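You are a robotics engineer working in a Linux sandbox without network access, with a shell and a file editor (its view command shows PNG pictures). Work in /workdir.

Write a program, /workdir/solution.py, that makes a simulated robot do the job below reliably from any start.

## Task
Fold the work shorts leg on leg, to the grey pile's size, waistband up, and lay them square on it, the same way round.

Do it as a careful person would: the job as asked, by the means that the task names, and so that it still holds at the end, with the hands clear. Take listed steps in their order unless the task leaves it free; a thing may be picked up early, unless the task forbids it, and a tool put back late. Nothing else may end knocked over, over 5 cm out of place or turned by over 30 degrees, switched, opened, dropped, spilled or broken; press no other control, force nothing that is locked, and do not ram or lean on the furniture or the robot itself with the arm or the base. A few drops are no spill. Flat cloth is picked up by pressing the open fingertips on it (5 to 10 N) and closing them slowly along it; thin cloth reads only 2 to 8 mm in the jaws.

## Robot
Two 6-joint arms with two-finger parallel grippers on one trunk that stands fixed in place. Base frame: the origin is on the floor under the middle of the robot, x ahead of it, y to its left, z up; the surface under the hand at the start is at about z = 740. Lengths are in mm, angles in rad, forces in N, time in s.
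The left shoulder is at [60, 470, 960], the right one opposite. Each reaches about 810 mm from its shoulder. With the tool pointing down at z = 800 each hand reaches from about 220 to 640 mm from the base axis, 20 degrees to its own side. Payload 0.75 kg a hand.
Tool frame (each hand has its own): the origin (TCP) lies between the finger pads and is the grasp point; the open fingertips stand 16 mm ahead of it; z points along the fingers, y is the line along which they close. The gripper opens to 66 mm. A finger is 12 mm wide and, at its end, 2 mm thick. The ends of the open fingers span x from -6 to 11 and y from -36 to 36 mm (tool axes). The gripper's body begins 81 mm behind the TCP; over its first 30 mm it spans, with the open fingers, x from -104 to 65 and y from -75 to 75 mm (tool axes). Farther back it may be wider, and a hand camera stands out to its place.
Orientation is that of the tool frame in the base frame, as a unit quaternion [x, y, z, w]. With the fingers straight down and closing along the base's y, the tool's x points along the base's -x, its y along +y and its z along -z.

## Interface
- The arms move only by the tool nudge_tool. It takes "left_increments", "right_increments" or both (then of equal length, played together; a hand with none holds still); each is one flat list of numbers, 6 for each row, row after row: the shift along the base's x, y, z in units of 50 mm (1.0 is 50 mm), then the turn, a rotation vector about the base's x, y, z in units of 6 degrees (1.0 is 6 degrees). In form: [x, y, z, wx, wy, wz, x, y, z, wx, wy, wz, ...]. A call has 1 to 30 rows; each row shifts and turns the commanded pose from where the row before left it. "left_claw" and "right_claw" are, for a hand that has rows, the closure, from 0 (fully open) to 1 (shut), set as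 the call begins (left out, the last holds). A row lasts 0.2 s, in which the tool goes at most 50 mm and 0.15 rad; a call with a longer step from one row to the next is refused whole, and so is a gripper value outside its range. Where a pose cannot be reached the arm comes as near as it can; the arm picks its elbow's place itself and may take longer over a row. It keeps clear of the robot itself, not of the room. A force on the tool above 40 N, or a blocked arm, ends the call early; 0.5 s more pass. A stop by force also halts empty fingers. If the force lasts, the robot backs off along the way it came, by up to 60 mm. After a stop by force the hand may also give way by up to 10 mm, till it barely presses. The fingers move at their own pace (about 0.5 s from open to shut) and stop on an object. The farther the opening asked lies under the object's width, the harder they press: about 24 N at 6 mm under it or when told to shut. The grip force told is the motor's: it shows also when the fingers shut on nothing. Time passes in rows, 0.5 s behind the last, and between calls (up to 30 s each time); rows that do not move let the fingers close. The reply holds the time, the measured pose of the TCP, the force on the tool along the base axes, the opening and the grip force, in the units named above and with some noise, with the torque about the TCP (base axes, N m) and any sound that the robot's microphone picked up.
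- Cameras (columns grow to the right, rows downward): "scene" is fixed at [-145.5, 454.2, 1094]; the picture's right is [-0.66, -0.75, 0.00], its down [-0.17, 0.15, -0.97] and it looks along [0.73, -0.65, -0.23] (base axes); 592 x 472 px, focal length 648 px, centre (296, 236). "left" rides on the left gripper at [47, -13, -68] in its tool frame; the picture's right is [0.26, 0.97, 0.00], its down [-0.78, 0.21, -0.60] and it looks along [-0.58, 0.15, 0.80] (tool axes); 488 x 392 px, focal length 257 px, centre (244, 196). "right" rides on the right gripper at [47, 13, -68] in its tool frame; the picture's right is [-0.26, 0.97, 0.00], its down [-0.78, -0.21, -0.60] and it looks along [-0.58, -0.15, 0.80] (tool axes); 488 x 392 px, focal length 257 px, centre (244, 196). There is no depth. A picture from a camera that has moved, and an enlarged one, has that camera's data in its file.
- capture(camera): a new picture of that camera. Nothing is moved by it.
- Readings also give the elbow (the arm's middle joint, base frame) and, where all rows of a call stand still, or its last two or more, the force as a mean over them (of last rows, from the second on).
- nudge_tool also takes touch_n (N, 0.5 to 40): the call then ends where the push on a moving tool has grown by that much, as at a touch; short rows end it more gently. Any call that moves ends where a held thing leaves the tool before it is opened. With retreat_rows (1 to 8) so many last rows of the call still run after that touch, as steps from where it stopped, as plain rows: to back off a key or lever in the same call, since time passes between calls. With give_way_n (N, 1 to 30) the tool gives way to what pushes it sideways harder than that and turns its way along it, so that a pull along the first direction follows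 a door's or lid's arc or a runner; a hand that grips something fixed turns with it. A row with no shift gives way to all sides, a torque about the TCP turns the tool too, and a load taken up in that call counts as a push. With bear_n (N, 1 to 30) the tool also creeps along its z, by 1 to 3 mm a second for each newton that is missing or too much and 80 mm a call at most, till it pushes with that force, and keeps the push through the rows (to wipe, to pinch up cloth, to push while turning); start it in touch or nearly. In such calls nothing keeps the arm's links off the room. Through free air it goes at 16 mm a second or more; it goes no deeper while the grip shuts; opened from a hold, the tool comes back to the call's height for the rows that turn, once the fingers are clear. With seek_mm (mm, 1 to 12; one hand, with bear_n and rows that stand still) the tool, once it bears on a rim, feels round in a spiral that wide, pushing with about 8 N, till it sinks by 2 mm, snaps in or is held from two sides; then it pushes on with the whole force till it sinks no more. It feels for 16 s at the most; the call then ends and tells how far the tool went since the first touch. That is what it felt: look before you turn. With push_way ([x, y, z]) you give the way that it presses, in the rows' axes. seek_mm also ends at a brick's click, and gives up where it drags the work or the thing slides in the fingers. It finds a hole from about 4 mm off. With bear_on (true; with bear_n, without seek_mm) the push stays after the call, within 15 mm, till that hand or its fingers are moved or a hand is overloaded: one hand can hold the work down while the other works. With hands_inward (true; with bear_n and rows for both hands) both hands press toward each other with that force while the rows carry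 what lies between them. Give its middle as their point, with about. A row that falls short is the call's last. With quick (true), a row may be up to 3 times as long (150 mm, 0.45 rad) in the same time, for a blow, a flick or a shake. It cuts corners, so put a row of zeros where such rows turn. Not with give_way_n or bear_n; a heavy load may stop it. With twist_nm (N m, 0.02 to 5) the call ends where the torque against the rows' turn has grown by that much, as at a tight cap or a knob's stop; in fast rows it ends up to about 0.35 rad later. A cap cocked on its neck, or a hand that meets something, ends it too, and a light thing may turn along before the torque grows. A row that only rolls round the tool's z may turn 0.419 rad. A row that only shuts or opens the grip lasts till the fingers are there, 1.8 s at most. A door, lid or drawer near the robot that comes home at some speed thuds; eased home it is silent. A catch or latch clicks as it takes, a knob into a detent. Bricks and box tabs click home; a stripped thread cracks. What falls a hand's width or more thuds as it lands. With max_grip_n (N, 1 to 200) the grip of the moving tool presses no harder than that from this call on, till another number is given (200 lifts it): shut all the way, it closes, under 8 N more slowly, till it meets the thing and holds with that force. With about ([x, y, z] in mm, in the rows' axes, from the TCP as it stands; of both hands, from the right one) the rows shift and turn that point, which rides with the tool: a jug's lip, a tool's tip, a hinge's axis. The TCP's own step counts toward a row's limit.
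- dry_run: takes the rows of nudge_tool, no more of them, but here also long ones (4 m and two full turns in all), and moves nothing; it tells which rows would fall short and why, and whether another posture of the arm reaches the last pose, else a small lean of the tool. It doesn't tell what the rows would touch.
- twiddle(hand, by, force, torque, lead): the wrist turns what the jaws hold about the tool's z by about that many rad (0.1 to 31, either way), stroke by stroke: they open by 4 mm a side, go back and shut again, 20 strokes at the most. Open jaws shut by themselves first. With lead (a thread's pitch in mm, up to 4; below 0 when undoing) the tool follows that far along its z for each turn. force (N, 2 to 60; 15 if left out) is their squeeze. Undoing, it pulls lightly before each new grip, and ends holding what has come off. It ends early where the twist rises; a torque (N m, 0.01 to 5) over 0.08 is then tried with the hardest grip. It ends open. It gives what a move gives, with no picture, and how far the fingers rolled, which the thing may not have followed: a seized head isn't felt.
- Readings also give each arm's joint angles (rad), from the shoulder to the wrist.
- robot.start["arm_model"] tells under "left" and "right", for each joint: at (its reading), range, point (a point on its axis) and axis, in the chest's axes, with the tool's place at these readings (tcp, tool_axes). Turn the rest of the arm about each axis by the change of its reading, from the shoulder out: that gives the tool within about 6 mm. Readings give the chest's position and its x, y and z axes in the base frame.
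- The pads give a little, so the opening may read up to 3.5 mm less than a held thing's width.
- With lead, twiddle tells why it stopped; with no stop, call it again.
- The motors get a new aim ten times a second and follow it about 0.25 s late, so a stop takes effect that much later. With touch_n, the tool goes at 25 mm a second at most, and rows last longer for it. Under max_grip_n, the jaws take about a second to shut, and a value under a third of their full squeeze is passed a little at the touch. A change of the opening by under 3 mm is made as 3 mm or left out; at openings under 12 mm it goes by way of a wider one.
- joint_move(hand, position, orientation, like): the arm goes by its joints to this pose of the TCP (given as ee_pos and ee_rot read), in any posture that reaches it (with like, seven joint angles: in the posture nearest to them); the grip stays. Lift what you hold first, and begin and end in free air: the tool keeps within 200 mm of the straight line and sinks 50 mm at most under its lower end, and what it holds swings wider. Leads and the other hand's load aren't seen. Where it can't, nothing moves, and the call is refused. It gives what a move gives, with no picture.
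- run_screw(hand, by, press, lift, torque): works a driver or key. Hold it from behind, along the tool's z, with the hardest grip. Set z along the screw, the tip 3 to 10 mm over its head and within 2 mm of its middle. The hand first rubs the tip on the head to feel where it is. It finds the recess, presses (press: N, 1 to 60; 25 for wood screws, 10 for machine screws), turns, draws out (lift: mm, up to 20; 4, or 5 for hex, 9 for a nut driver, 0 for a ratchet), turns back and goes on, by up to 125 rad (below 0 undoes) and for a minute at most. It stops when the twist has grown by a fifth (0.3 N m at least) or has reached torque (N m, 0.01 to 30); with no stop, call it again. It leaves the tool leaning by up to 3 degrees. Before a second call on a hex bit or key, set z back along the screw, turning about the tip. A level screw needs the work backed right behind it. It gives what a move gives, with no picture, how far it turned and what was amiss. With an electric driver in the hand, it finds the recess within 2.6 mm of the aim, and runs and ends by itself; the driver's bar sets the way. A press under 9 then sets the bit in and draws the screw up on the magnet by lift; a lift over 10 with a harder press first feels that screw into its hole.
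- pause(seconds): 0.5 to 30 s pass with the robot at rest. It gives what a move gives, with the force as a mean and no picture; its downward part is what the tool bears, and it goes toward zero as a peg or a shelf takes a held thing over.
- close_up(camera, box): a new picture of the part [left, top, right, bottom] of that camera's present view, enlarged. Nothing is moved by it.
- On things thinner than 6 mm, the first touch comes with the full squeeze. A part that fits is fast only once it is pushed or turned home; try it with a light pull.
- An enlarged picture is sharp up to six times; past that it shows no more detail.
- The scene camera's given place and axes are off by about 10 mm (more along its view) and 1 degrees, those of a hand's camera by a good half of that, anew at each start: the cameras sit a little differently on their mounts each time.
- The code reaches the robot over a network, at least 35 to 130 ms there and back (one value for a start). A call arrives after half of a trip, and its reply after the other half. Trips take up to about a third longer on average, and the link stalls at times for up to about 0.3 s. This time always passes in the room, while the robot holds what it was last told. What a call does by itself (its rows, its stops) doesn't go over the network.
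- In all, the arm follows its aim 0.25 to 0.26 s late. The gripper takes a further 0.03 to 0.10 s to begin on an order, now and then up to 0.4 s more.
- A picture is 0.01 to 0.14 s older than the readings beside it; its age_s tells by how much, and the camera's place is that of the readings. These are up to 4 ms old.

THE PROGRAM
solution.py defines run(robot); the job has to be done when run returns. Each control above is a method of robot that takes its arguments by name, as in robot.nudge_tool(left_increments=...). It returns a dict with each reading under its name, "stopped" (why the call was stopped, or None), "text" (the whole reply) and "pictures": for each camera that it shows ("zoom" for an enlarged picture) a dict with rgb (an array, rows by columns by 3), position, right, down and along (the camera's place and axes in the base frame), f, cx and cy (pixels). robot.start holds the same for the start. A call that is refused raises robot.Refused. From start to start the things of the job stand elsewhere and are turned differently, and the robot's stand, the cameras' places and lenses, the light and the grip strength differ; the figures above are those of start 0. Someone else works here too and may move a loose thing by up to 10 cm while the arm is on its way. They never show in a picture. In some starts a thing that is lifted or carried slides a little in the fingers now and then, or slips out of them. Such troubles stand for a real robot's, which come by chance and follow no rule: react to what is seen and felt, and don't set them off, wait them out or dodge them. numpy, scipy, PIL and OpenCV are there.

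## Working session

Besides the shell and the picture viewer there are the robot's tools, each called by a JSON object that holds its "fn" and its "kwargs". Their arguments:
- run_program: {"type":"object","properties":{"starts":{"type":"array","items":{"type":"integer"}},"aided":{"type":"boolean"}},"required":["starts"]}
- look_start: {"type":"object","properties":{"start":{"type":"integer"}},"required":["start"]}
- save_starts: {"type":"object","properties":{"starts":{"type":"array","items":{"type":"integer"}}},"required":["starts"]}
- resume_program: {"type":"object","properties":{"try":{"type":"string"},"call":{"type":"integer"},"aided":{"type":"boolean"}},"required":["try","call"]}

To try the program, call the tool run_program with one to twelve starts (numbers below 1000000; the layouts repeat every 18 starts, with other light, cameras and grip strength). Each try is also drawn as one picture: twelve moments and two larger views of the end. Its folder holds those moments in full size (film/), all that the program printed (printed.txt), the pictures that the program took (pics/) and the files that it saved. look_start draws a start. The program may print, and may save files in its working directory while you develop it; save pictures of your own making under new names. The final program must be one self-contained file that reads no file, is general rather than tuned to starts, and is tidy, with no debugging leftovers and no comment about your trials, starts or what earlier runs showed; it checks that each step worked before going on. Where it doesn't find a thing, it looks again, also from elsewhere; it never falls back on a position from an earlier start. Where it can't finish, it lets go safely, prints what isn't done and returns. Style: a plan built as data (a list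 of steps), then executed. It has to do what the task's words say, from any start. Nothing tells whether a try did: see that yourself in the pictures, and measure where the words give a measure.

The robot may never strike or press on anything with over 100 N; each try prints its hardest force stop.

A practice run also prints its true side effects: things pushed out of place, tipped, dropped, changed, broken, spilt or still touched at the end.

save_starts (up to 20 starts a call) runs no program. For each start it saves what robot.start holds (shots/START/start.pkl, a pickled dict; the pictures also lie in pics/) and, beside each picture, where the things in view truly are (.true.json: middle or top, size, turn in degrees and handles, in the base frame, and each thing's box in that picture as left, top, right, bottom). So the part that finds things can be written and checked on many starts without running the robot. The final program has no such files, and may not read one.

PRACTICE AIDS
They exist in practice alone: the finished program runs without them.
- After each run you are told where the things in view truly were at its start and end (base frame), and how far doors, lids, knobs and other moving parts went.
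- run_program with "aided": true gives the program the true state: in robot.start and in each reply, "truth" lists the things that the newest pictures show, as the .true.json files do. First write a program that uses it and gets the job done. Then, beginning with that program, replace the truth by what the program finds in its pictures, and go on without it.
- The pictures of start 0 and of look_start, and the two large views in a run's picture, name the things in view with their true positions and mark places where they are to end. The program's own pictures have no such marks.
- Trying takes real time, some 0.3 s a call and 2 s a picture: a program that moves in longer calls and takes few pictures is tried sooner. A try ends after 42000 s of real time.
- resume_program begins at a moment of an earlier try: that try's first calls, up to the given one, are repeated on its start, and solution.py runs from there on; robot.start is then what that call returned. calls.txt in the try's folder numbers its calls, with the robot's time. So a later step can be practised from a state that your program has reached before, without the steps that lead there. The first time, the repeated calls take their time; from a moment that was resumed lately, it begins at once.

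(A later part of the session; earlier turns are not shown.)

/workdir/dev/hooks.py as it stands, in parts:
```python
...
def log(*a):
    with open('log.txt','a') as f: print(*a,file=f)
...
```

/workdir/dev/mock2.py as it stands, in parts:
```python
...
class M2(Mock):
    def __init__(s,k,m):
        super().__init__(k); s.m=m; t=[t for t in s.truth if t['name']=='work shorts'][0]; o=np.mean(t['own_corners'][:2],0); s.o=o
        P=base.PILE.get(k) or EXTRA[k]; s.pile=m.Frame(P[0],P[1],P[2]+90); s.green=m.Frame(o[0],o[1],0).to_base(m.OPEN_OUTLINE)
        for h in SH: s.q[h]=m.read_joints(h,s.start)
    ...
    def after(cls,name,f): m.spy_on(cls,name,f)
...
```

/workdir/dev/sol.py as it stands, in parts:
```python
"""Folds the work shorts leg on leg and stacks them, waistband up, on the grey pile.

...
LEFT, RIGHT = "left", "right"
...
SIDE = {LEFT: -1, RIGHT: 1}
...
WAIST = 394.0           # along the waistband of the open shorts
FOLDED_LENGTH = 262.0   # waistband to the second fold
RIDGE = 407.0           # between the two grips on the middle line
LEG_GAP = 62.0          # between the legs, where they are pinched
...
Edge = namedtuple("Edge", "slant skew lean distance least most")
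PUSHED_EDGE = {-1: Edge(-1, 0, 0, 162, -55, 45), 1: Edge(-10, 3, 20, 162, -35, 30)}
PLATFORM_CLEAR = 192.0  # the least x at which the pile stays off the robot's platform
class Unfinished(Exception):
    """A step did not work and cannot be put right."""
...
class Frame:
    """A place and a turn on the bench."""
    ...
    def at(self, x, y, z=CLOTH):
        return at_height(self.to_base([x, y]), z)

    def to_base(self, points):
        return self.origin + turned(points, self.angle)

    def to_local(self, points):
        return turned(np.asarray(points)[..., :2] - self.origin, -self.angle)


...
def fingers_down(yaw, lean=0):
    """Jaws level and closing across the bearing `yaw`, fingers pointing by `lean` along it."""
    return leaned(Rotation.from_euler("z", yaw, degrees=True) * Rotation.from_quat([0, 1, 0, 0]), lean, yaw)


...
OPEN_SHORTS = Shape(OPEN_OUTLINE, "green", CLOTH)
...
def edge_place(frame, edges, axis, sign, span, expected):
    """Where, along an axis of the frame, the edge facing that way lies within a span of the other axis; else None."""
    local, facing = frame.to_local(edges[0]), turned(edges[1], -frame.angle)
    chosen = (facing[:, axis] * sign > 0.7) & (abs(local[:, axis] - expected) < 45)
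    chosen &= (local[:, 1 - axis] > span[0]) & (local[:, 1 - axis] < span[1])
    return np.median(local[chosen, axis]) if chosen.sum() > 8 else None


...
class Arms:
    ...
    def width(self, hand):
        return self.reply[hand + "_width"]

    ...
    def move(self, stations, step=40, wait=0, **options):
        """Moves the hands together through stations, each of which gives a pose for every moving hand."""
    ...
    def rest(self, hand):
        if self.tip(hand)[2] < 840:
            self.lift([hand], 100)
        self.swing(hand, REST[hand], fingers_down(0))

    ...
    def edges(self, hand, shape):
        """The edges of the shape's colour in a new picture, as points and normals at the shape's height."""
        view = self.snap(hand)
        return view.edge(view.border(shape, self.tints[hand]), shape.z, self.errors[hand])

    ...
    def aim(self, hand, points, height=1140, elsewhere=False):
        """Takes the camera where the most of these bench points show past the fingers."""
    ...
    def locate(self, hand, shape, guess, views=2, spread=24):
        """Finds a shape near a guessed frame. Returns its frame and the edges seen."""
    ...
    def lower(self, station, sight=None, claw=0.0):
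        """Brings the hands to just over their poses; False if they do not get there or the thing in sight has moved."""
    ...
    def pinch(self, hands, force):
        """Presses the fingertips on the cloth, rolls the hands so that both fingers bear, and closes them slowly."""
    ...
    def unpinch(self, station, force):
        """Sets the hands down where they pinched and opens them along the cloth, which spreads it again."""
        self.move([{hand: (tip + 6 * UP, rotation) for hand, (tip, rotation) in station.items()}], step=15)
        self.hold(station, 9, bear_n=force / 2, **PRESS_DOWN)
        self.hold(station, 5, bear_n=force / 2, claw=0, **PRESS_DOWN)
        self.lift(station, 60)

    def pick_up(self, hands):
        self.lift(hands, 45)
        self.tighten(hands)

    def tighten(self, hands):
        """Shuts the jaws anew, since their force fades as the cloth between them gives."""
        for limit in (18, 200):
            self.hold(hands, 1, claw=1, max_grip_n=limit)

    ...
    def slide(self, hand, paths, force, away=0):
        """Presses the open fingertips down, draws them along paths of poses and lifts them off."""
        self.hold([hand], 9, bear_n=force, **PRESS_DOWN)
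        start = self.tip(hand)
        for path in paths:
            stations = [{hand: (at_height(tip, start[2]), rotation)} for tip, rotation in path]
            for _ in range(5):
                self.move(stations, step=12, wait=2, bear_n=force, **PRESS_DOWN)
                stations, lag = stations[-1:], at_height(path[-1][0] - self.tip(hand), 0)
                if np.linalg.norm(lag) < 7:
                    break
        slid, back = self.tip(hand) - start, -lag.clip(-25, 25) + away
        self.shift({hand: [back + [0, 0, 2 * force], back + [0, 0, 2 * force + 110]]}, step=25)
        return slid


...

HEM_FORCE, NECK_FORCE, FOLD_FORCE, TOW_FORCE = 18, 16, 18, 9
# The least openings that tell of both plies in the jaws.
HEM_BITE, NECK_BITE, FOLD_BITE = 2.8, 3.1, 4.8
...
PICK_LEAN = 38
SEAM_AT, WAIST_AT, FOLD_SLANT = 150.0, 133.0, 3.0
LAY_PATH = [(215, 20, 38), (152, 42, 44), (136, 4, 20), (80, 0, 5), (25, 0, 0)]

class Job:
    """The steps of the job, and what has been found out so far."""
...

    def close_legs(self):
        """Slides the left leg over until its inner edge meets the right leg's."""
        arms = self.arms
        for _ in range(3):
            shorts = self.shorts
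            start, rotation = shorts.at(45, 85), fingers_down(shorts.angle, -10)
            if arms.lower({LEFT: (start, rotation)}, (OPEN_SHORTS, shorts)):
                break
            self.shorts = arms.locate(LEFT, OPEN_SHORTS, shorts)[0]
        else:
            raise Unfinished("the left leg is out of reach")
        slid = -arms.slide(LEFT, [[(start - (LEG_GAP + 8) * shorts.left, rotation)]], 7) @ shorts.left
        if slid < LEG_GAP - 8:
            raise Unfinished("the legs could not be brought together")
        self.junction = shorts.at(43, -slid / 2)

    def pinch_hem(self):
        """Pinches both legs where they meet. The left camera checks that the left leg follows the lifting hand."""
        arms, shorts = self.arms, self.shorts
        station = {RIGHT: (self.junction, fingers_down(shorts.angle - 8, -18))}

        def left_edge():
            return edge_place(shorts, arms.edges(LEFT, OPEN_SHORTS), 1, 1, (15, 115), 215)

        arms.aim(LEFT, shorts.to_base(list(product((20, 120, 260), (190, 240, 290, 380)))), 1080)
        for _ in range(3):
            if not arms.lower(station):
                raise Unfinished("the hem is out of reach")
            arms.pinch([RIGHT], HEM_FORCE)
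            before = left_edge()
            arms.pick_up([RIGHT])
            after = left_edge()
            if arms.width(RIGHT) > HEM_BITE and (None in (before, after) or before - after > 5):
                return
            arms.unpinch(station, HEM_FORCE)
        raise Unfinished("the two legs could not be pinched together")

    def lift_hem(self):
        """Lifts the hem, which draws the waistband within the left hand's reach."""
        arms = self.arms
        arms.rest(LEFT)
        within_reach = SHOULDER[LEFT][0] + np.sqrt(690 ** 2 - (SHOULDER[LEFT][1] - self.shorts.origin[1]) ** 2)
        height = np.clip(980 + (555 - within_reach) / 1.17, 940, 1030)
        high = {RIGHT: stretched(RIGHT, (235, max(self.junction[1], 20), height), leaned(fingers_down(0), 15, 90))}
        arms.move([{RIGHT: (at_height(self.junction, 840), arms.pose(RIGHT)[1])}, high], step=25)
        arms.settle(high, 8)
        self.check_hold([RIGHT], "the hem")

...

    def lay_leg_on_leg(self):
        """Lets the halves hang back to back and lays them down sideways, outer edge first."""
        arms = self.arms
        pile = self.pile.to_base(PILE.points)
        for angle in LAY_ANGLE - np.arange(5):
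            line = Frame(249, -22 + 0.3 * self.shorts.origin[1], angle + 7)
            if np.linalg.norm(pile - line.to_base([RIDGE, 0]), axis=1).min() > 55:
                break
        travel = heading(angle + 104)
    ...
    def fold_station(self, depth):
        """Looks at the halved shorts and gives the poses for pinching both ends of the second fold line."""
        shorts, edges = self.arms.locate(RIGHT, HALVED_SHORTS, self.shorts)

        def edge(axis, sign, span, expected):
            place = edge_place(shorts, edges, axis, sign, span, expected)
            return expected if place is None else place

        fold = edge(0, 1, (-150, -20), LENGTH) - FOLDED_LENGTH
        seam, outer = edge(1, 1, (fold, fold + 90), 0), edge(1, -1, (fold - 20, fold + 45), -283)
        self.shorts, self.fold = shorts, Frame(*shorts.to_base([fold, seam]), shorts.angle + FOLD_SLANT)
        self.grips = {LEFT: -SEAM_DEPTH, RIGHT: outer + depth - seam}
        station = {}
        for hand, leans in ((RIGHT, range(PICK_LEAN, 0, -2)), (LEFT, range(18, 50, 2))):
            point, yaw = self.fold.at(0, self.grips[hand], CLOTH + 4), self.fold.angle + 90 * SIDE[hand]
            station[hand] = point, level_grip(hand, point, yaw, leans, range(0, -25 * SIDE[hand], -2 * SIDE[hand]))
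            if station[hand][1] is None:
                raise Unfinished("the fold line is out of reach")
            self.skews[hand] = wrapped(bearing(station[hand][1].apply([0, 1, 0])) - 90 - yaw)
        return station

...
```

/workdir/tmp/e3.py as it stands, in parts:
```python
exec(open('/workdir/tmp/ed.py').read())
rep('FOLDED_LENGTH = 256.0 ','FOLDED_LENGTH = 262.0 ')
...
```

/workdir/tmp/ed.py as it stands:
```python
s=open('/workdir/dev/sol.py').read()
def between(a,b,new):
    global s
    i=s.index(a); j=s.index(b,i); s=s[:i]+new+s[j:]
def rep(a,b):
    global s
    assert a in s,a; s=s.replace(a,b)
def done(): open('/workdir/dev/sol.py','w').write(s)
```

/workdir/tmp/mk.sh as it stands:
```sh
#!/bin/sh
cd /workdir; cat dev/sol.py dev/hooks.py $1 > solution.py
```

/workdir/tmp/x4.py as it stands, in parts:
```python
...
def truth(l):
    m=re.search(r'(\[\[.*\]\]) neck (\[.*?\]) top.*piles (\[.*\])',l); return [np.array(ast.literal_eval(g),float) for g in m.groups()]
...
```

```bash
cd /workdir; for s in 137 139; do sed -n '/STEP 8/,/STEP 9/p' runs/047_start$s/log.txt | grep -vE "fit|SIGHT|lowered" | sed 's/TRUTH.*piles/TRUTH/' | cut -c1-130 | sed -n 3,30p; done; grep -c stopped runs/04[0-7]*/log.txt | grep -v ":0"
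```

```text
#107 t=163 j  l [ 356.7  495.7 1038.1] F=[-3. -1. -2.] w=66.1 g=0.1 
#109 t=164 j  l [310.  503.5 988.2] F=[3. 0. 1.] w=66.1 g=0.0 
   LOCATED grey (363,507,-0.8) guess (364,506,-0.3)
   TRUTH [(357.0, 505.0, 0.0), (351.0, 511.0, -2.0)]
#111 t=167 j  l [351.6 690.9 846. ] F=[0. 0. 3.] w=66.1 g=0.1 
#113 t=168 n left_claw=0.0 l [352.7 690.1 787.3] F=[-0.  1.  1.] w=66.1 g=0.0 
#114 t=169 n  l [351.3 692.6 752.3] F=[ 0. -0.  1.] w=66.1 g=0.1 
   settled l want [352.6 691.8 752. ] err [-1.3  0.9  0.3] [-0.4  0.1  0.2]
#115 t=172 n bear_n=2 l [350.9 692.5 744. ] F=[1. 0. 1.] w=66.1 g=0.1 roll=-0.2 M=-0.08 
#116 t=176 n bear_n=2 l [340.5 488.  740.4] F=[2. 6. 3.] w=66.1 g=0.1 roll=-0.1 M=0.05 
#117 t=177 n bear_n=2 l [338.3 479.3 741.1] F=[ 3.  4. -2.] w=66.1 g=0.2 roll=-0.3 M=-0.05 
#118 t=179 n  l [333.9 486.8 850. ] F=[-1.  0. -3.] w=66.1 g=0.1 
   PUSH (363,507,-1.8) (369,320,4.5) [-15. -13. -12. -10.  -8.]
#119 t=182 j  l [ 279.9  354.9 1040.1] F=[ 1. -1. -1.] w=66.1 g=0.0 
   LOCATED grey (377,314,6.2) guess (369,320,4.5)
   TRUTH [(373.0, 312.0, 8.0), (368.0, 318.0, 6.0)]
#121 t=185 j  l [355.3 497.4 846.5] F=[0. 0. 1.] w=66.1 g=0.1 
#123 t=186 n left_claw=0.0 l [354.5 496.8 789. ] F=[1. 0. 1.] w=66.1 g=0.1 
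#124 t=187 n  l [358.1 496.7 751.1] F=[0. 1. 0.] w=66.1 g=0.1 
   settled l want [355.7 496.8 752. ] err [ 2.3 -0.1 -0.9] [ 0.1  0.  -0.5]
#125 t=189 n bear_n=2 l [356.9 496.5 744.7] F=[ 0. -0.  1.] w=66.1 g=0.0 roll=-0.1 M=-0.09 
#126 t=194 n bear_n=2 l [372.3 319.8 743.2] F=[ 1. -1.  0.] w=66.1 g=0.1 roll=-0.5 M=0.00 stopped in row 19 (left hand): the force
#127 t=195 n bear_n=2 l [374.6 309.7 744. ] F=[-3.  6.  5.] w=66.1 g=0.2 roll=-0.1 M=-0.17 
#128 t=196 n bear_n=2 l [373.  298.  744.7] F=[-3.  4.  4.] w=66.1 g=0.1 roll=-0.1 M=-0.03 
#129 t=198 n  l [367.3 305.2 849.7] F=[ 0. -0. -1.] w=66.1 g=0.1 
   PUSH (377,314,5.2) (392,138,5.0) [ 2.  1.  1.  1.  0.  0. -0. -1. -1.]
#130 t=201 j  l [ 320.6  199.1 1036.2] F=[ 1.  0. -3.] w=66.1 g=0.0 
   LOCATED grey (389,135,5.2) guess (392,138,5.0)
#114 t=174 j  l [ 340.1  479.9 1038.5] F=[-2. -2. -1.] w=65.9 g=0.1 
#116 t=176 j  l [293.4 489.8 989.4] F=[3. 1. 1.] w=65.9 g=0.0 
   LOCATED grey (345,492,0.6) guess (346,490,0.5)
   TRUTH [(336.0, 491.0, 2.0), (329.0, 496.0, -1.0)]
#118 t=179 j  l [324.  674.5 846.1] F=[1. 0. 1.] w=65.9 g=0.0 
#120 t=180 n left_claw=0.0 l [326.2 675.9 786.6] F=[0. 1. 1.] w=65.9 g=0.1 
#121 t=181 n  l [324.9 675.8 752.9] F=[ 1. -0.  1.] w=65.9 g=0.0 
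   settled l want [324.5 675.7 752. ] err [0.3 0.1 0.9] [ 0.1 -0.3 -0.3]
#122 t=183 n bear_n=2 l [324.6 675.8 745. ] F=[1. 0. 1.] w=65.9 g=0.1 roll=0.3 M=-0.09 
#123 t=187 n bear_n=2 l [311.7 534.1 742.9] F=[-1.  0.  0.] w=65.9 g=0.1 roll=0.3 M=0.08 stopped in row 15 (left hand): the force 
#124 t=188 n bear_n=2 l [315.  524.4 744.1] F=[-0.  0. -0.] w=65.9 g=0.1 roll=0.7 M=0.00 stopped in row 4 (left hand): the force o
#125 t=190 n bear_n=2 l [317.4 473.7 745.1] F=[0. 3. 2.] w=65.9 g=0.0 roll=0.5 M=0.14 
#126 t=192 n  l [310.8 490.  852.1] F=[-0. -0. -2.] w=65.9 g=0.1 
   PUSH (345,492,-0.4) (361,312,8.7) [-28. -23. -17. -12.  -7.]
#127 t=194 j  l [ 356.1  332.5 1038.4] F=[-2.  2. -1.] w=65.9 g=0.1 
   LOCATED grey (374,316,13.1) guess (361,312,8.7)
   TRUTH [(370.0, 316.0, 14.0), (363.0, 323.0, 12.0)]
#129 t=196 j  l [345.8 498.6 841.7] F=[ 4. -0. -1.] w=65.9 g=0.0 
#131 t=198 n left_claw=0.0 l [351.7 498.4 792.6] F=[1. 1. 1.] w=65.9 g=0.1 
#132 t=199 n  l [348.1 499.5 752.3] F=[ 1. -0.  1.] w=65.9 g=0.0 
   settled l want [348.3 498.9 752. ] err [-0.2  0.6  0.3] [-0.1 -0.5  0. ]
#133 t=201 n bear_n=2 l [346.4 499.5 746.7] F=[ 0. -0.  1.] w=65.9 g=0.0 roll=0.1 M=-0.11 
#134 t=206 n bear_n=2 l [399.6 315.2 744.7] F=[-4.  6.  9.] w=65.9 g=0.0 roll=-0.3 M=0.36 
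#135 t=207 n bear_n=2 l [398.6 300.8 745.8] F=[-2.  2.  2.] w=65.9 g=0.0 roll=-0.1 M=0.12 
#136 t=209 n  l [394.7 308.4 851.9] F=[ 1.  0. -2.] w=65.9 g=0.0 
   PUSH (374,316,12.1) (396,142,3.0) [25. 23. 21. 20. 18. 16. 14. 13. 11.]
#137 t=212 j  l [ 360.8  169.8 1029.4] F=[-0. -0. -1.] w=65.9 g=0.1 
   LOCATED grey (396,135,4.7) guess (396,142,3.0)
runs/040_start69/log.txt:1
runs/042_start103/log.txt:1
runs/042_start97/log.txt:1
runs/046_start114/log.txt:1
runs/046_start120/log.txt:2
runs/046_start121/log.txt:2
runs/047_start137/log.txt:1
runs/047_start139/log.txt:3
```

```bash
cd /workdir; cp dev/sol.py dev/sol_047.py; python3 - <<'E'
exec(open('/workdir/tmp/ed.py').read())
between('''    def close_legs(self):''','''    def lift_hem(self):''','''    def slide_left_leg(self, y, distance, force, sight=None):
        """Presses on the left leg near its hem and slides the fingers to the left. Returns how far, or None."""
        arms, shorts = self.arms, self.shorts
        start, rotation = shorts.at(45, y), fingers_down(shorts.angle, -10)
        if not arms.lower({LEFT: (start, rotation)}, sight):
            return None
        return arms.slide(LEFT, [[(start + distance * shorts.left, rotation)]], force) @ shorts.left

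    def left_edge(self):
        """How far from the shorts' middle line the left leg's outer edge lies near the hem."""
        arms, shorts = self.arms, self.shorts
        for height in (1080, 1130, 1050):
            arms.aim(LEFT, shorts.to_base(list(product((20, 120, 260), (190, 240, 290, 380)))), height, elsewhere=True)
            place = edge_place(shorts, arms.edges(LEFT, OPEN_SHORTS), 1, 1, (15, 115), 235)
            if place is not None:
                return place
        raise Unfinished("the left leg cannot be made out")

    def close_legs(self):
        """Slides the left leg over until its inner edge meets the right leg's."""
        for _ in range(3):
            slid = self.slide_left_leg(85, -LEG_GAP - 8, 7, (OPEN_SHORTS, self.shorts))
            if slid is not None:
                break
            self.shorts = self.arms.locate(LEFT, OPEN_SHORTS, self.shorts)[0]
        if slid is None or -slid < LEG_GAP - 8:
            raise Unfinished("the legs could not be brought together")
        self.junction = self.shorts.at(43, slid / 2)

    def pinch_hem(self):
        """Pinches both legs where they meet. A tug at the left leg shows whether it is caught as well."""
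        arms, closed = self.arms, self.left_edge()
        station = {RIGHT: (self.junction, fingers_down(self.shorts.angle - 8, -18))}
        for _ in range(4):
            if not arms.lower(station):
                raise Unfinished("the hem is out of reach")
            arms.pinch([RIGHT], HEM_FORCE)
            arms.pick_up([RIGHT])
            self.slide_left_leg(165, TUG, TUG_FORCE)
            arms.tighten([RIGHT])
            if arms.width(RIGHT) > HEM_BITE and self.left_edge() < closed - 15:
                return
            arms.unpinch(station, HEM_FORCE)
            arms.rest(RIGHT)
            excess = self.left_edge() - closed
            if abs(excess) > 5:
                self.slide_left_leg(85 + excess - LEG_GAP, -excess, 7)
            arms.rest(LEFT)
        raise Unfinished("the two legs could not be pinched together")

''')
rep('HEM_FORCE, NECK_FORCE, FOLD_FORCE, TOW_FORCE = 18, 16, 18, 9','HEM_FORCE, NECK_FORCE, FOLD_FORCE, TOW_FORCE, TUG_FORCE = 18, 16, 18, 9, 4\nTUG = 30.0')
rep('self.slide_left_leg(85 + excess - LEG_GAP, -excess, 7)','self.slide_left_leg(50 + excess, -excess, 7)')
rep('1: Edge(-10, 3, 20, 162, -35, 30)','1: Edge(-12, 5, 20, 162, -35, 30)')
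rep('FOLDED_LENGTH = 262.0','FOLDED_LENGTH = 268.0')
rep('SEAM_AT, WAIST_AT, FOLD_SLANT = 150.0, 133.0, 3.0','SEAM_AT, WAIST_AT, FOLD_SLANT = 149.0, 138.0, 3.0')
rep('[(215, 20, 38), (152, 42, 44), (136, 4, 20), (80, 0, 5), (25, 0, 0)]','[(221, 20, 33), (152, 42, 37), (136, 4, 16), (80, 0, 4), (25, 0, 0)]')
rep('range(0, -25 * SIDE[hand], -2 * SIDE[hand])','range(0, -39 * SIDE[hand], -2 * SIDE[hand])')
rep('self.move(stations, step=12, wait=2, bear_n=force','self.move(stations, step=9, wait=2, bear_n=force')
done()
E
cat > tmp/e_tug.py <<'E'
CYCLES=3
def right_edge(self):
    arms, shorts = self.arms, self.shorts
    arms.aim(RIGHT, shorts.to_base(list(product((20, 120, 260), (-260, -310, -380)))), 1080)
    return edge_place(shorts, arms.edges(RIGHT, OPEN_SHORTS), 1, -1, (15, 115), -305)
def pinch_hem(self):
    arms, closed = self.arms, self.left_edge()
    station = {RIGHT: (self.junction, fingers_down(self.shorts.angle - 8, -18))}
    def corners():
        t=CUR['spy'].truth['work shorts']; return np.rint(self.shorts.to_local(np.array(t['own_corners'][:2]))).astype(int).tolist()
    log('   CYC closed %.1f'%closed,corners(),'slid',round(2*self.shorts.to_local(self.junction)[1]))
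    for k in range(CYCLES+2):
        if not arms.lower(station): raise Unfinished("the hem is out of reach")
        arms.pinch([RIGHT], HEM_FORCE); w0=arms.width(RIGHT)
        e0=edge_place(self.shorts, arms.edges(LEFT, OPEN_SHORTS), 1, 1, (15, 115), 225) or 0
        arms.pick_up([RIGHT]); w1=arms.width(RIGHT)
        e1=edge_place(self.shorts, arms.edges(LEFT, OPEN_SHORTS), 1, 1, (15, 115), 225) or 0
        self.slide_left_leg(165, TUG, TUG_FORCE); w2=arms.width(RIGHT)
        arms.tighten([RIGHT]); e2=self.left_edge(); ok=arms.width(RIGHT) > HEM_BITE and e2 < closed - 15
        log('   CYC %d F=%d w %.1f %.1f %.1f e %.1f shift %.1f tug %.1f rel %.1f'%(k,TUG_FORCE,w0,w1,w2,e0-closed,e0-e1,e2-e1,e2-closed),ok,corners())
        if ok and k>=CYCLES-1: return
        arms.unpinch(station, HEM_FORCE)
        r=right_edge(self); arms.rest(RIGHT)
        excess = self.left_edge() - closed
        if abs(excess) > 5:
            self.slide_left_leg(50 + excess, -excess, 7)
            e=self.left_edge()-closed
        else: e=excess
        log('   CYC open right %.1f excess %.1f -> %.1f'%(r or 0,excess,e),corners())
    raise Unfinished("no pinch")
Job.pinch_hem=pinch_hem
STOP='lay_leg_on_leg'
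VARIANTS={k:dict(TUG_FORCE=(3,5,7)[k%3]) for k in range(18)}
E
tmp/mk.sh; python3 dev/mock2.py 1 4 6 7 12 2>&1 | tail -30 | cut -c1-200; tmp/mk.sh tmp/e_tug.py
```

```text
start 1
FAIL take the hem the left leg cannot be made out
  time 70 calls 43
   BERTH (393,475,3.1) (399,147,2.0)
FAIL the left leg cannot be made out
start 4
FAIL take the hem the left leg cannot be made out
  time 70 calls 43
   BERTH (501,531,0.0) (424,202,-18.0)
FAIL the left leg cannot be made out
start 6
FAIL take the hem the left leg cannot be made out
  time 70 calls 43
   BERTH (335,609,2.1) (389,134,8.0)
FAIL the left leg cannot be made out
start 7
FAIL take the hem the left leg cannot be made out
  time 67 calls 41
   BERTH (415,435,6.0) (411,167,-6.0)
FAIL the left leg cannot be made out
start 12
FAIL take the hem the left leg cannot be made out
  time 67 calls 41
   BERTH (374,436,-3.0) (389,134,8.0)
FAIL the left leg cannot be made out
```

```bash
cd /workdir; cat dev/mock2.py
```

```text
"""kinematic stand-in with flat synthetic pictures: python3 dev/mock2.py start.."""
import sys,os; sys.path.insert(0,'/workdir/dev')
from mock import *
import cv2
EXTRA={1:(393,475,-87),2:(434,474,-89),3:(353,539,-94),5:(403,530,-87),8:(341,488,-87),16:(422,450,-87)}
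class M2(Mock):
    def __init__(s,k,m):
        super().__init__(k); s.m=m; t=[t for t in s.truth if t['name']=='work shorts'][0]; o=np.mean(t['own_corners'][:2],0); s.o=o
        P=base.PILE.get(k) or EXTRA[k]; s.pile=m.Frame(P[0],P[1],P[2]+90); s.green=m.Frame(o[0],o[1],0).to_base(m.OPEN_OUTLINE)
        for h in SH: s.q[h]=m.read_joints(h,s.start)
    def reply(s):
        r=super().reply()
        for h in SH: g=-1 if h=='left' else 1; q=s.q[h]; r[h+'_joint angles']=[g*q[0],q[1],0,q[2],g*q[3],q[4],g*q[5]]
        return r
    def capture(s,camera):
        r=s.reply(); m=s.m
        if camera=='scene': return r
        p,R=s.p[camera]; off,mt=m.camera_mount(camera); c=p+R.apply(off+m.TIP); A=R.as_matrix()@mt
        U,V=np.meshgrid(np.arange(488)+.5,np.arange(392)+.5); D=np.stack([(U-244)/257,(V-196)/257,U*0+1],-1)@A.T; im=np.zeros((392,488,3),'u1')+np.array([110,115,125],'u1')
        for poly,z,col in (([(s.o[0]-38,-900),(s.o[0]+630,-900),(s.o[0]+630,720+s.o[1]),(s.o[0]-38,720+s.o[1])],740,(190,155,105)),(s.pile.to_base(m.PILE_OUTLINE),762,(100,108,118)),(s.green,getattr(s,'gz',744),(100,115,85))):
            X=c[:2]+D[...,:2]*((z-c[2])/np.minimum(D[...,2:],-1e-3)); T=cv2.fillPoly(np.zeros((2000,2000),'u1'),[np.rint(np.array(poly)+[500,1000]).astype('i4')],1)
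            im[cv2.remap(T,(X[...,0]+500).astype('f4'),(X[...,1]+1000).astype('f4'),cv2.INTER_NEAREST)>0]=col
        F=cv2.fillPoly(np.zeros((392,488),'u1'),[np.array([(0,125),(145,131),(144,160),(40,392),(0,392)]),np.array([(333,175),(488,250),(488,392),(360,392),(320,198)])],1)>0
        im[F if camera=='left' else F[:,::-1]]=(22,22,24)
        r['pictures']={camera:dict(rgb=im,position=c,right=A[:,0],down=A[:,1],along=A[:,2],f=257.,cx=244.,cy=196.)}; return r
    def nudge_tool(s,**a):
        if a.get('bear_n') and not any(np.any(a.get(h+'_increments',[0])) for h in SH):
            for h in SH:
                if h+'_increments' in a: p,R=s.p[h]; s.p[h]=(p+[0,0,744-(p+R.apply([0,0,16]))[2]],R)
        return super().nudge_tool(**a)
os.chdir('/workdir/tmp')
for k in sys.argv[1:]:
    sp=importlib.util.spec_from_file_location('sol','/workdir/solution.py'); m=importlib.util.module_from_spec(sp); sp.loader.exec_module(m)
    if os.path.exists('log.txt'): os.remove('log.txt')
    print('start',k); r=M2(int(k),m)
    def after(cls,name,f): m.spy_on(cls,name,f)
    def pulled(_,j):
        hem=j.arms.tip('right'); d=m.unit(r.o[:2]+[480,0]-hem[:2]); r.green=m.Frame.through((480,0),hem[:2]+d*(323-1.17*(hem[2]-980)),m.bearing(d)).to_base(m.OPEN_OUTLINE)
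    after(m.Job,'lift_hem',pulled)
    loc=m.Arms.locate
    def locate(s,h,shape,guess,**kw):
        if shape is m.HALVED_SHORTS: r.green=guess.to_base(np.minimum(m.HALVED_OUTLINE,[452,0]))
        if shape is m.FOLDED_SHORTS: r.green=r.pile.to_base(m.FOLDED_OUTLINE); r.gz=788
        return loc(s,h,shape,guess,**kw)
    m.Arms.locate=locate
    after(m.Job,'push',lambda _,j,fr,of:setattr(r,'pile',m.Frame(*fr[-1].origin,fr[-1].angle+10*(fr[-1].origin[1]>fr[0].origin[1])))); after(m.Job,'lay_on_pile',lambda _,j:setattr(r,'green',r.green*0))
    m.run(r); print('  time',round(r.t),'calls',r.n)
    for l in open('log.txt'):
        if l.startswith(('FAIL','CRASH','   BERTH')) or os.environ.get('V') and not l.startswith(('#','   TRUTH','   settled')): print(l.rstrip()[:200])
        if l.startswith('CRASH'): os.system('tail -12 log.txt')
os.system('rm -f caps.jsonl state*.pkl')
```

```bash
cd /workdir; python3 - <<'E'
s=open('dev/mock2.py').read()
s=s.replace("    after(m.Job,'lift_hem',pulled)\n","""    after(m.Job,'lift_hem',pulled)
    def narrow(d):
        r.green=m.Frame(*r.o[:2],0).to_base([(x,min(y,d+0.0*x)) for x,y in m.OPEN_OUTLINE])
    after(m.Job,'slide_left_leg',lambda _,j,y,d,*a:narrow(220 if y==165 else 245))
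""").replace("fr[-1].angle+10*","fr[-1].angle+12*")
open('dev/mock2.py','w').write(s)
E
tmp/mk.sh; python3 dev/mock2.py 1 3 4 6 7 12 2>&1 | tail -40 | cut -c1-200; tmp/mk.sh tmp/e_tug.py; python3 dev/mock2.py 1 6 7 2>&1 | tail -20 | cut -c1-200
```

```text
  call 142: right table [ 565.9 -253.4  756.6] 737.0
  time 312 calls 181
   BERTH (393,475,3.1) (399,147,2.0)
start 3
  call 139: right table [ 570.1 -260.8  756.6] 737.0
  call 140: right table [ 570.1 -260.8  756.6] 737.0
  call 141: right table [ 570.1 -260.8  756.6] 737.0
  call 142: right table [ 570.1 -260.8  756.6] 737.0
  time 314 calls 181
   BERTH (353,538,-4.0) (389,134,8.0)
start 4
  call 136: right table [ 544.1 -206.7  756.6] 737.0
  call 137: right table [ 544.1 -206.7  756.6] 737.0
  call 138: right table [ 544.1 -206.7  756.6] 737.0
  call 139: right table [ 544.1 -206.7  756.6] 737.0
  call 153: right platform [267.7 146.8 811.8]
  time 308 calls 178
   BERTH (501,531,0.0) (424,202,-18.0)
start 6
  call 144: right table [ 569.9 -261.2  756.6] 737.0
  call 145: right table [ 569.9 -261.2  756.6] 737.0
  call 146: right table [ 569.9 -261.2  756.6] 737.0
  call 147: right table [ 569.9 -261.2  756.6] 737.0
  time 336 calls 195
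   BERTH (335,609,2.1) (389,134,8.0)
start 7
  call 136: right table [ 561.5 -237.4  756.6] 737.0
  call 137: right table [ 561.5 -237.4  756.6] 737.0
  call 138: right table [ 561.5 -237.4  756.6] 737.0
  call 139: right table [ 561.5 -237.4  756.6] 737.0
  time 304 calls 178
   BERTH (415,435,6.0) (411,167,-6.0)
start 12
  call 60: hands near 27 [476.5 -19.6 865.6] [ 260.1   15.8 1005.7]
  call 137: right table [ 570.8 -260.5  756.6] 737.0
  call 138: right table [ 570.8 -260.5  756.6] 737.0
  call 139: right table [ 570.8 -260.5  756.6] 737.0
  call 140: right table [ 570.8 -260.5  756.6] 737.0
  time 310 calls 179
   BERTH (374,436,-3.0) (389,134,8.0)
start 1
  call 142: hands near 15 [529.5   6.9 864.8] [260.2  15.7 961.8]
  call 143: hands near 20 [529.7   6.7 834.9] [260.2  15.7 961.8]
  time 259 calls 170
   BERTH (393,475,3.1) (399,147,2.0)
start 6
  time 259 calls 170
   BERTH (335,609,2.1) (389,134,8.0)
start 7
  time 258 calls 168
   BERTH (415,435,6.0) (411,167,-6.0)
```

{"fn": "run_program", "kwargs": {"starts": [144,145,146,147,148,149,150,151,152,156,158,160], "aided": true}}

```text
start 144: the program ran to its end; ended at 365 s after 246 calls; force stops 0; side effects: none; picture: runs/050_start144/film.png
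truly, at the start (base frame, mm): work shorts middle [423.0, 0.0, 743.0], its own corners (two of the hem, then the upper outer ends) [[185.0, -317.0, 746.0], [185.0, 317.0, 746.0], [665.0, 198.0, 747.0], [664.0, -195.0, 750.0]], the middle of its top edge [665.0, 0.0, 743.0], 100% lying open; folded shorts middle [407.0, 490.0, 764.0], turned -92.0 degrees
truly, at the end (base frame, mm): work shorts middle [375.0, 2.0, 744.0], its own corners (two of the hem, then the upper outer ends) [[124.0, -205.0, 755.0], [118.0, 242.0, 740.0], [599.0, 202.0, 745.0], [611.0, -192.0, 750.0]], the middle of its top edge [621.0, 4.0, 743.0], 90% lying open; folded shorts middle [407.0, 490.0, 764.0], turned -92.0 degrees; scrap tray middle [280.0, -420.0, 756.0], turned -90.0 degrees; folded shorts middle [401.0, 496.0, 748.0], turned -95.0 degrees; worn gear middle [305.0, -560.0, 782.0], turned -90.0 degrees; ratchet cover middle [305.0, -573.0, 780.0], turned -90.0 degrees; worn pawl middle [305.0, -592.0, 778.0], turned -90.0 degrees; new gear middle [500.0, -530.0, 765.0], turned -70.0 degrees; new pawl middle [469.0, -619.0, 761.0], turned -55.0 degrees
FAIL take the hem no pinch

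start 145: the program ran to its end; ended at 277 s after 188 calls; force stops 0; side effects: none; picture: runs/050_start145/film.png
truly, at the start (base frame, mm): work shorts middle [423.0, 0.0, 743.0], its own corners (two of the hem, then the upper outer ends) [[185.0, -317.0, 746.0], [185.0, 317.0, 746.0], [665.0, 198.0, 747.0], [664.0, -195.0, 750.0]], the middle of its top edge [665.0, 0.0, 743.0], 100% lying open; scrap tray middle [280.0, -420.0, 756.0], turned -90.0 degrees; folded shorts middle [393.0, 475.0, 764.0], turned -87.0 degrees
truly, at the end (base frame, mm): work shorts middle [437.0, 55.0, 746.0], its own corners (two of the hem, then the upper outer ends) [[362.0, -215.0, 751.0], [394.0, -234.0, 743.0], [645.0, 170.0, 742.0], [644.0, 185.0, 762.0]], the middle of its top edge [520.0, 311.0, 742.0], 50% lying open; folded shorts middle [393.0, 475.0, 764.0], turned -87.0 degrees; folded shorts middle [387.0, 480.0, 748.0], turned -90.0 degrees

start 146: the program ran to its end; ended at 253 s after 183 calls; force stops 0; side effects: none; picture: runs/050_start146/film.png
truly, at the start (base frame, mm): work shorts middle [423.0, 0.0, 743.0], its own corners (two of the hem, then the upper outer ends) [[185.0, -317.0, 746.0], [185.0, 317.0, 746.0], [665.0, 198.0, 747.0], [664.0, -195.0, 750.0]], the middle of its top edge [665.0, 0.0, 743.0], 100% lying open; scrap tray middle [280.0, -420.0, 756.0], turned -90.0 degrees; folded shorts middle [434.0, 474.0, 764.0], turned -89.0 degrees; folded shorts middle [428.0, 479.0, 748.0], turned -92.0 degrees; new gear middle [500.0, -530.0, 765.0], turned -70.0 degrees; worn gear middle [305.0, -560.0, 782.0], turned -90.0 degrees; ratchet cover middle [305.0, -573.0, 780.0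], turned -90.0 degrees
truly, at the end (base frame, mm): work shorts middle [446.0, 65.0, 746.0], its own corners (two of the hem, then the upper outer ends) [[385.0, -211.0, 761.0], [407.0, -220.0, 742.0], [643.0, 192.0, 742.0], [662.0, 190.0, 756.0]], the middle of its top edge [523.0, 328.0, 753.0], 50% lying open; folded shorts middle [433.0, 478.0, 764.0], turned -89.0 degrees; folded shorts middle [427.0, 480.0, 748.0], turned -92.0 degrees

start 147: the program ran to its end; ended at 256 s after 185 calls; force stops 0; side effects: none; picture: runs/050_start147/film.png
truly, at the start (base frame, mm): work shorts middle [423.0, 50.0, 743.0], its own corners (two of the hem, then the upper outer ends) [[185.0, -267.0, 746.0], [185.0, 367.0, 746.0], [665.0, 248.0, 747.0], [664.0, -145.0, 750.0]], the middle of its top edge [665.0, 50.0, 743.0], 100% lying open; scrap tray middle [280.0, -370.0, 756.0], turned -90.0 degrees
truly, at the end (base frame, mm): work shorts middle [437.0, 74.0, 746.0], its own corners (two of the hem, then the upper outer ends) [[423.0, -80.0, 746.0], [387.0, -208.0, 749.0], [642.0, 194.0, 742.0], [654.0, 192.0, 755.0]], the middle of its top edge [517.0, 332.0, 754.0], 49% lying open; folded shorts middle [353.0, 539.0, 764.0], turned -94.0 degrees; folded shorts middle [348.0, 545.0, 748.0], turned -97.0 degrees

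start 148: the program ran to its end; ended at 269 s after 183 calls; force stops 0; side effects: none; picture: runs/050_start148/film.png
truly, at the start (base frame, mm): work shorts middle [473.0, 50.0, 743.0], its own corners (two of the hem, then the upper outer ends) [[235.0, -267.0, 746.0], [235.0, 367.0, 746.0], [715.0, 248.0, 747.0], [714.0, -145.0, 750.0]], the middle of its top edge [715.0, 50.0, 743.0], 100% lying open; folded shorts middle [501.0, 531.0, 764.0], turned -90.0 degrees; folded shorts middle [495.0, 536.0, 748.0], turned -92.0 degrees; scrap tray middle [330.0, -370.0, 756.0], turned -90.0 degrees
truly, at the end (base frame, mm): work shorts middle [435.0, 75.0, 746.0], its own corners (two of the hem, then the upper outer ends) [[368.0, -197.0, 760.0], [388.0, -213.0, 743.0], [634.0, 196.0, 741.0], [650.0, 200.0, 757.0]], the middle of its top edge [512.0, 338.0, 751.0], 50% lying open; folded shorts middle [501.0, 531.0, 764.0], turned -90.0 degrees; folded shorts middle [495.0, 536.0, 748.0], turned -92.0 degrees; scrap tray middle [330.0, -370.0, 756.0], turned -90.0 degrees

start 149: the program ran to its end; ended at 337 s after 229 calls; force stops 0; side effects: none; picture: runs/050_start149/film.png
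truly, at the start (base frame, mm): work shorts middle [473.0, 50.0, 743.0], its own corners (two of the hem, then the upper outer ends) [[235.0, -267.0, 746.0], [235.0, 367.0, 746.0], [715.0, 248.0, 747.0], [714.0, -145.0, 750.0]], the middle of its top edge [715.0, 50.0, 743.0], 100% lying open; scrap tray middle [330.0, -370.0, 756.0], turned -90.0 degrees
truly, at the end (base frame, mm): work shorts middle [438.0, 75.0, 746.0], its own corners (two of the hem, then the upper outer ends) [[363.0, -177.0, 760.0], [411.0, -216.0, 751.0], [649.0, 207.0, 746.0], [639.0, 190.0, 767.0]], the middle of its top edge [514.0, 337.0, 755.0], 51% lying open; folded shorts middle [402.0, 530.0, 764.0], turned -87.0 degrees; folded shorts middle [396.0, 536.0, 748.0], turned -89.0 degrees; scrap tray middle [330.0, -370.0, 756.0], turned -90.0 degrees

start 150: the program ran to its end; ended at 274 s after 184 calls; force stops 0; side effects: none; picture: runs/050_start150/film.png
truly, at the start (base frame, mm): work shorts middle [423.0, 100.0, 743.0], its own corners (two of the hem, then the upper outer ends) [[185.0, -217.0, 746.0], [185.0, 417.0, 746.0], [665.0, 298.0, 747.0], [664.0, -95.0, 750.0]], the middle of its top edge [665.0, 100.0, 743.0], 100% lying open; folded shorts middle [335.0, 610.0, 764.0], turned -88.0 degrees; folded shorts middle [329.0, 616.0, 748.0], turned -91.0 degrees; scrap tray middle [280.0, -320.0, 756.0], turned -90.0 degrees
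truly, at the end (base frame, mm): work shorts middle [433.0, 78.0, 746.0], its own corners (two of the hem, then the upper outer ends) [[363.0, -193.0, 762.0], [376.0, -211.0, 742.0], [642.0, 200.0, 742.0], [652.0, 195.0, 756.0]], the middle of its top edge [518.0, 339.0, 752.0], 50% lying open; folded shorts middle [335.0, 610.0, 764.0], turned -88.0 degrees; scrap tray middle [280.0, -320.0, 756.0], turned -90.0 degrees

start 151: the program ran to its end; ended at 358 s after 247 calls; force stops 0; side effects: none; picture: runs/050_start151/film.png
truly, at the start (base frame, mm): work shorts middle [473.0, -50.0, 743.0], its own corners (two of the hem, then the upper outer ends) [[235.0, -367.0, 746.0], [235.0, 267.0, 746.0], [715.0, 148.0, 747.0], [714.0, -245.0, 750.0]], the middle of its top edge [715.0, -50.0, 743.0], 100% lying open; scrap tray middle [330.0, -470.0, 756.0], turned -90.0 degrees
truly, at the end (base frame, mm): work shorts middle [423.0, -43.0, 744.0], its own corners (two of the hem, then the upper outer ends) [[171.0, -246.0, 749.0], [162.0, 188.0, 729.0], [640.0, 157.0, 745.0], [661.0, -237.0, 750.0]], the middle of its top edge [665.0, -41.0, 742.0], 88% lying open; folded shorts middle [415.0, 436.0, 764.0], turned -84.0 degrees; scrap tray middle [330.0, -470.0, 756.0], turned -90.0 degrees; folded shorts middle [408.0, 441.0, 748.0], turned -86.0 degrees; worn gear middle [355.0, -610.0, 782.0], turned -90.0 degrees; ratchet cover middle [355.0, -623.0, 780.0], turned -90.0 degrees; worn pawl middle [355.0, -642.0, 778.0], turned -90.0 degrees; new gear middle [550.0, -580.0, 765.0], turned -70.0 degrees; new pawl middle [519.0, -669.0, 761.0], turned -55.0 degrees
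FAIL take the hem no pinch

start 152: the program ran to its end; ended at 324 s after 223 calls; force stops 0; side effects: none; picture: runs/050_start152/film.png
truly, at the start (base frame, mm): work shorts middle [423.0, 0.0, 743.0], its own corners (two of the hem, then the upper outer ends) [[185.0, -317.0, 746.0], [185.0, 317.0, 746.0], [665.0, 198.0, 747.0], [664.0, -195.0, 750.0]], the middle of its top edge [665.0, 0.0, 743.0], 100% lying open; scrap tray middle [280.0, -420.0, 756.0], turned -90.0 degrees
truly, at the end (base frame, mm): work shorts middle [429.0, 60.0, 747.0], its own corners (two of the hem, then the upper outer ends) [[351.0, -187.0, 759.0], [402.0, -228.0, 750.0], [634.0, 189.0, 742.0], [641.0, 173.0, 761.0]], the middle of its top edge [509.0, 319.0, 755.0], 48% lying open; folded shorts middle [341.0, 487.0, 764.0], turned -87.0 degrees; folded shorts middle [334.0, 493.0, 748.0], turned -89.0 degrees

start 156: the program ran to its end; ended at 355 s after 245 calls; force stops 0; side effects: none; picture: runs/050_start156/film.png
truly, at the start (base frame, mm): work shorts middle [423.0, -50.0, 743.0], its own corners (two of the hem, then the upper outer ends) [[185.0, -367.0, 746.0], [185.0, 267.0, 746.0], [665.0, 148.0, 747.0], [664.0, -245.0, 750.0]], the middle of its top edge [665.0, -50.0, 743.0], 100% lying open; scrap tray middle [280.0, -470.0, 756.0], turned -90.0 degrees
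truly, at the end (base frame, mm): work shorts middle [372.0, -54.0, 744.0], its own corners (two of the hem, then the upper outer ends) [[133.0, -265.0, 754.0], [109.0, 162.0, 716.0], [580.0, 148.0, 745.0], [618.0, -243.0, 749.0]], the middle of its top edge [613.0, -49.0, 742.0], 86% lying open; folded shorts middle [374.0, 437.0, 764.0], turned -93.0 degrees; folded shorts middle [368.0, 443.0, 748.0], turned -96.0 degrees; scrap tray middle [280.0, -470.0, 756.0], turned -90.0 degrees; worn gear middle [305.0, -610.0, 782.0], turned -90.0 degrees; ratchet cover middle [305.0, -623.0, 780.0], turned -90.0 degrees; worn pawl middle [305.0, -642.0, 778.0], turned -90.0 degrees; new gear middle [500.0, -580.0, 765.0], turned -70.0 degrees
FAIL take the hem no pinch

start 158: the program ran to its end; ended at 268 s after 185 calls; force stops 0; side effects: none; picture: runs/050_start158/film.png
truly, at the start (base frame, mm): work shorts middle [473.0, -50.0, 743.0], its own corners (two of the hem, then the upper outer ends) [[235.0, -367.0, 746.0], [235.0, 267.0, 746.0], [715.0, 148.0, 747.0], [714.0, -245.0, 750.0]], the middle of its top edge [715.0, -50.0, 743.0], 100% lying open; scrap tray middle [330.0, -470.0, 756.0], turned -90.0 degrees; folded shorts middle [398.0, 431.0, 764.0], turned -86.0 degrees; folded shorts middle [392.0, 436.0, 748.0], turned -88.0 degrees
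truly, at the end (base frame, mm): work shorts middle [432.0, 44.0, 746.0], its own corners (two of the hem, then the upper outer ends) [[333.0, -212.0, 755.0], [398.0, -245.0, 745.0], [635.0, 175.0, 743.0], [653.0, 144.0, 751.0]], the middle of its top edge [526.0, 295.0, 756.0], 50% lying open; folded shorts middle [398.0, 431.0, 764.0], turned -86.0 degrees; folded shorts middle [392.0, 436.0, 748.0], turned -88.0 degrees

start 160: the program ran to its end; ended at 365 s after 247 calls; force stops 0; side effects: none; picture: runs/050_start160/film.png
truly, at the start (base frame, mm): work shorts middle [473.0, -50.0, 743.0], its own corners (two of the hem, then the upper outer ends) [[235.0, -367.0, 746.0], [235.0, 267.0, 746.0], [715.0, 148.0, 747.0], [714.0, -245.0, 750.0]], the middle of its top edge [715.0, -50.0, 743.0], 100% lying open; scrap tray middle [330.0, -470.0, 756.0], turned -90.0 degrees; folded shorts middle [422.0, 450.0, 764.0], turned -87.0 degrees
truly, at the end (base frame, mm): work shorts middle [418.0, -52.0, 745.0], its own corners (two of the hem, then the upper outer ends) [[172.0, -256.0, 741.0], [160.0, 157.0, 708.0], [626.0, 155.0, 745.0], [663.0, -237.0, 750.0]], the middle of its top edge [662.0, -41.0, 742.0], 86% lying open; folded shorts middle [422.0, 450.0, 764.0], turned -87.0 degrees; scrap tray middle [330.0, -470.0, 756.0], turned -90.0 degrees; folded shorts middle [416.0, 455.0, 748.0], turned -90.0 degrees; worn gear middle [355.0, -610.0, 782.0], turned -90.0 degrees; ratchet cover middle [355.0, -623.0, 780.0], turned -90.0 degrees; worn pawl middle [355.0, -642.0, 778.0], turned -90.0 degrees; new gear middle [550.0, -580.0, 765.0], turned -70.0 degrees
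FAIL take the hem no pinch
```

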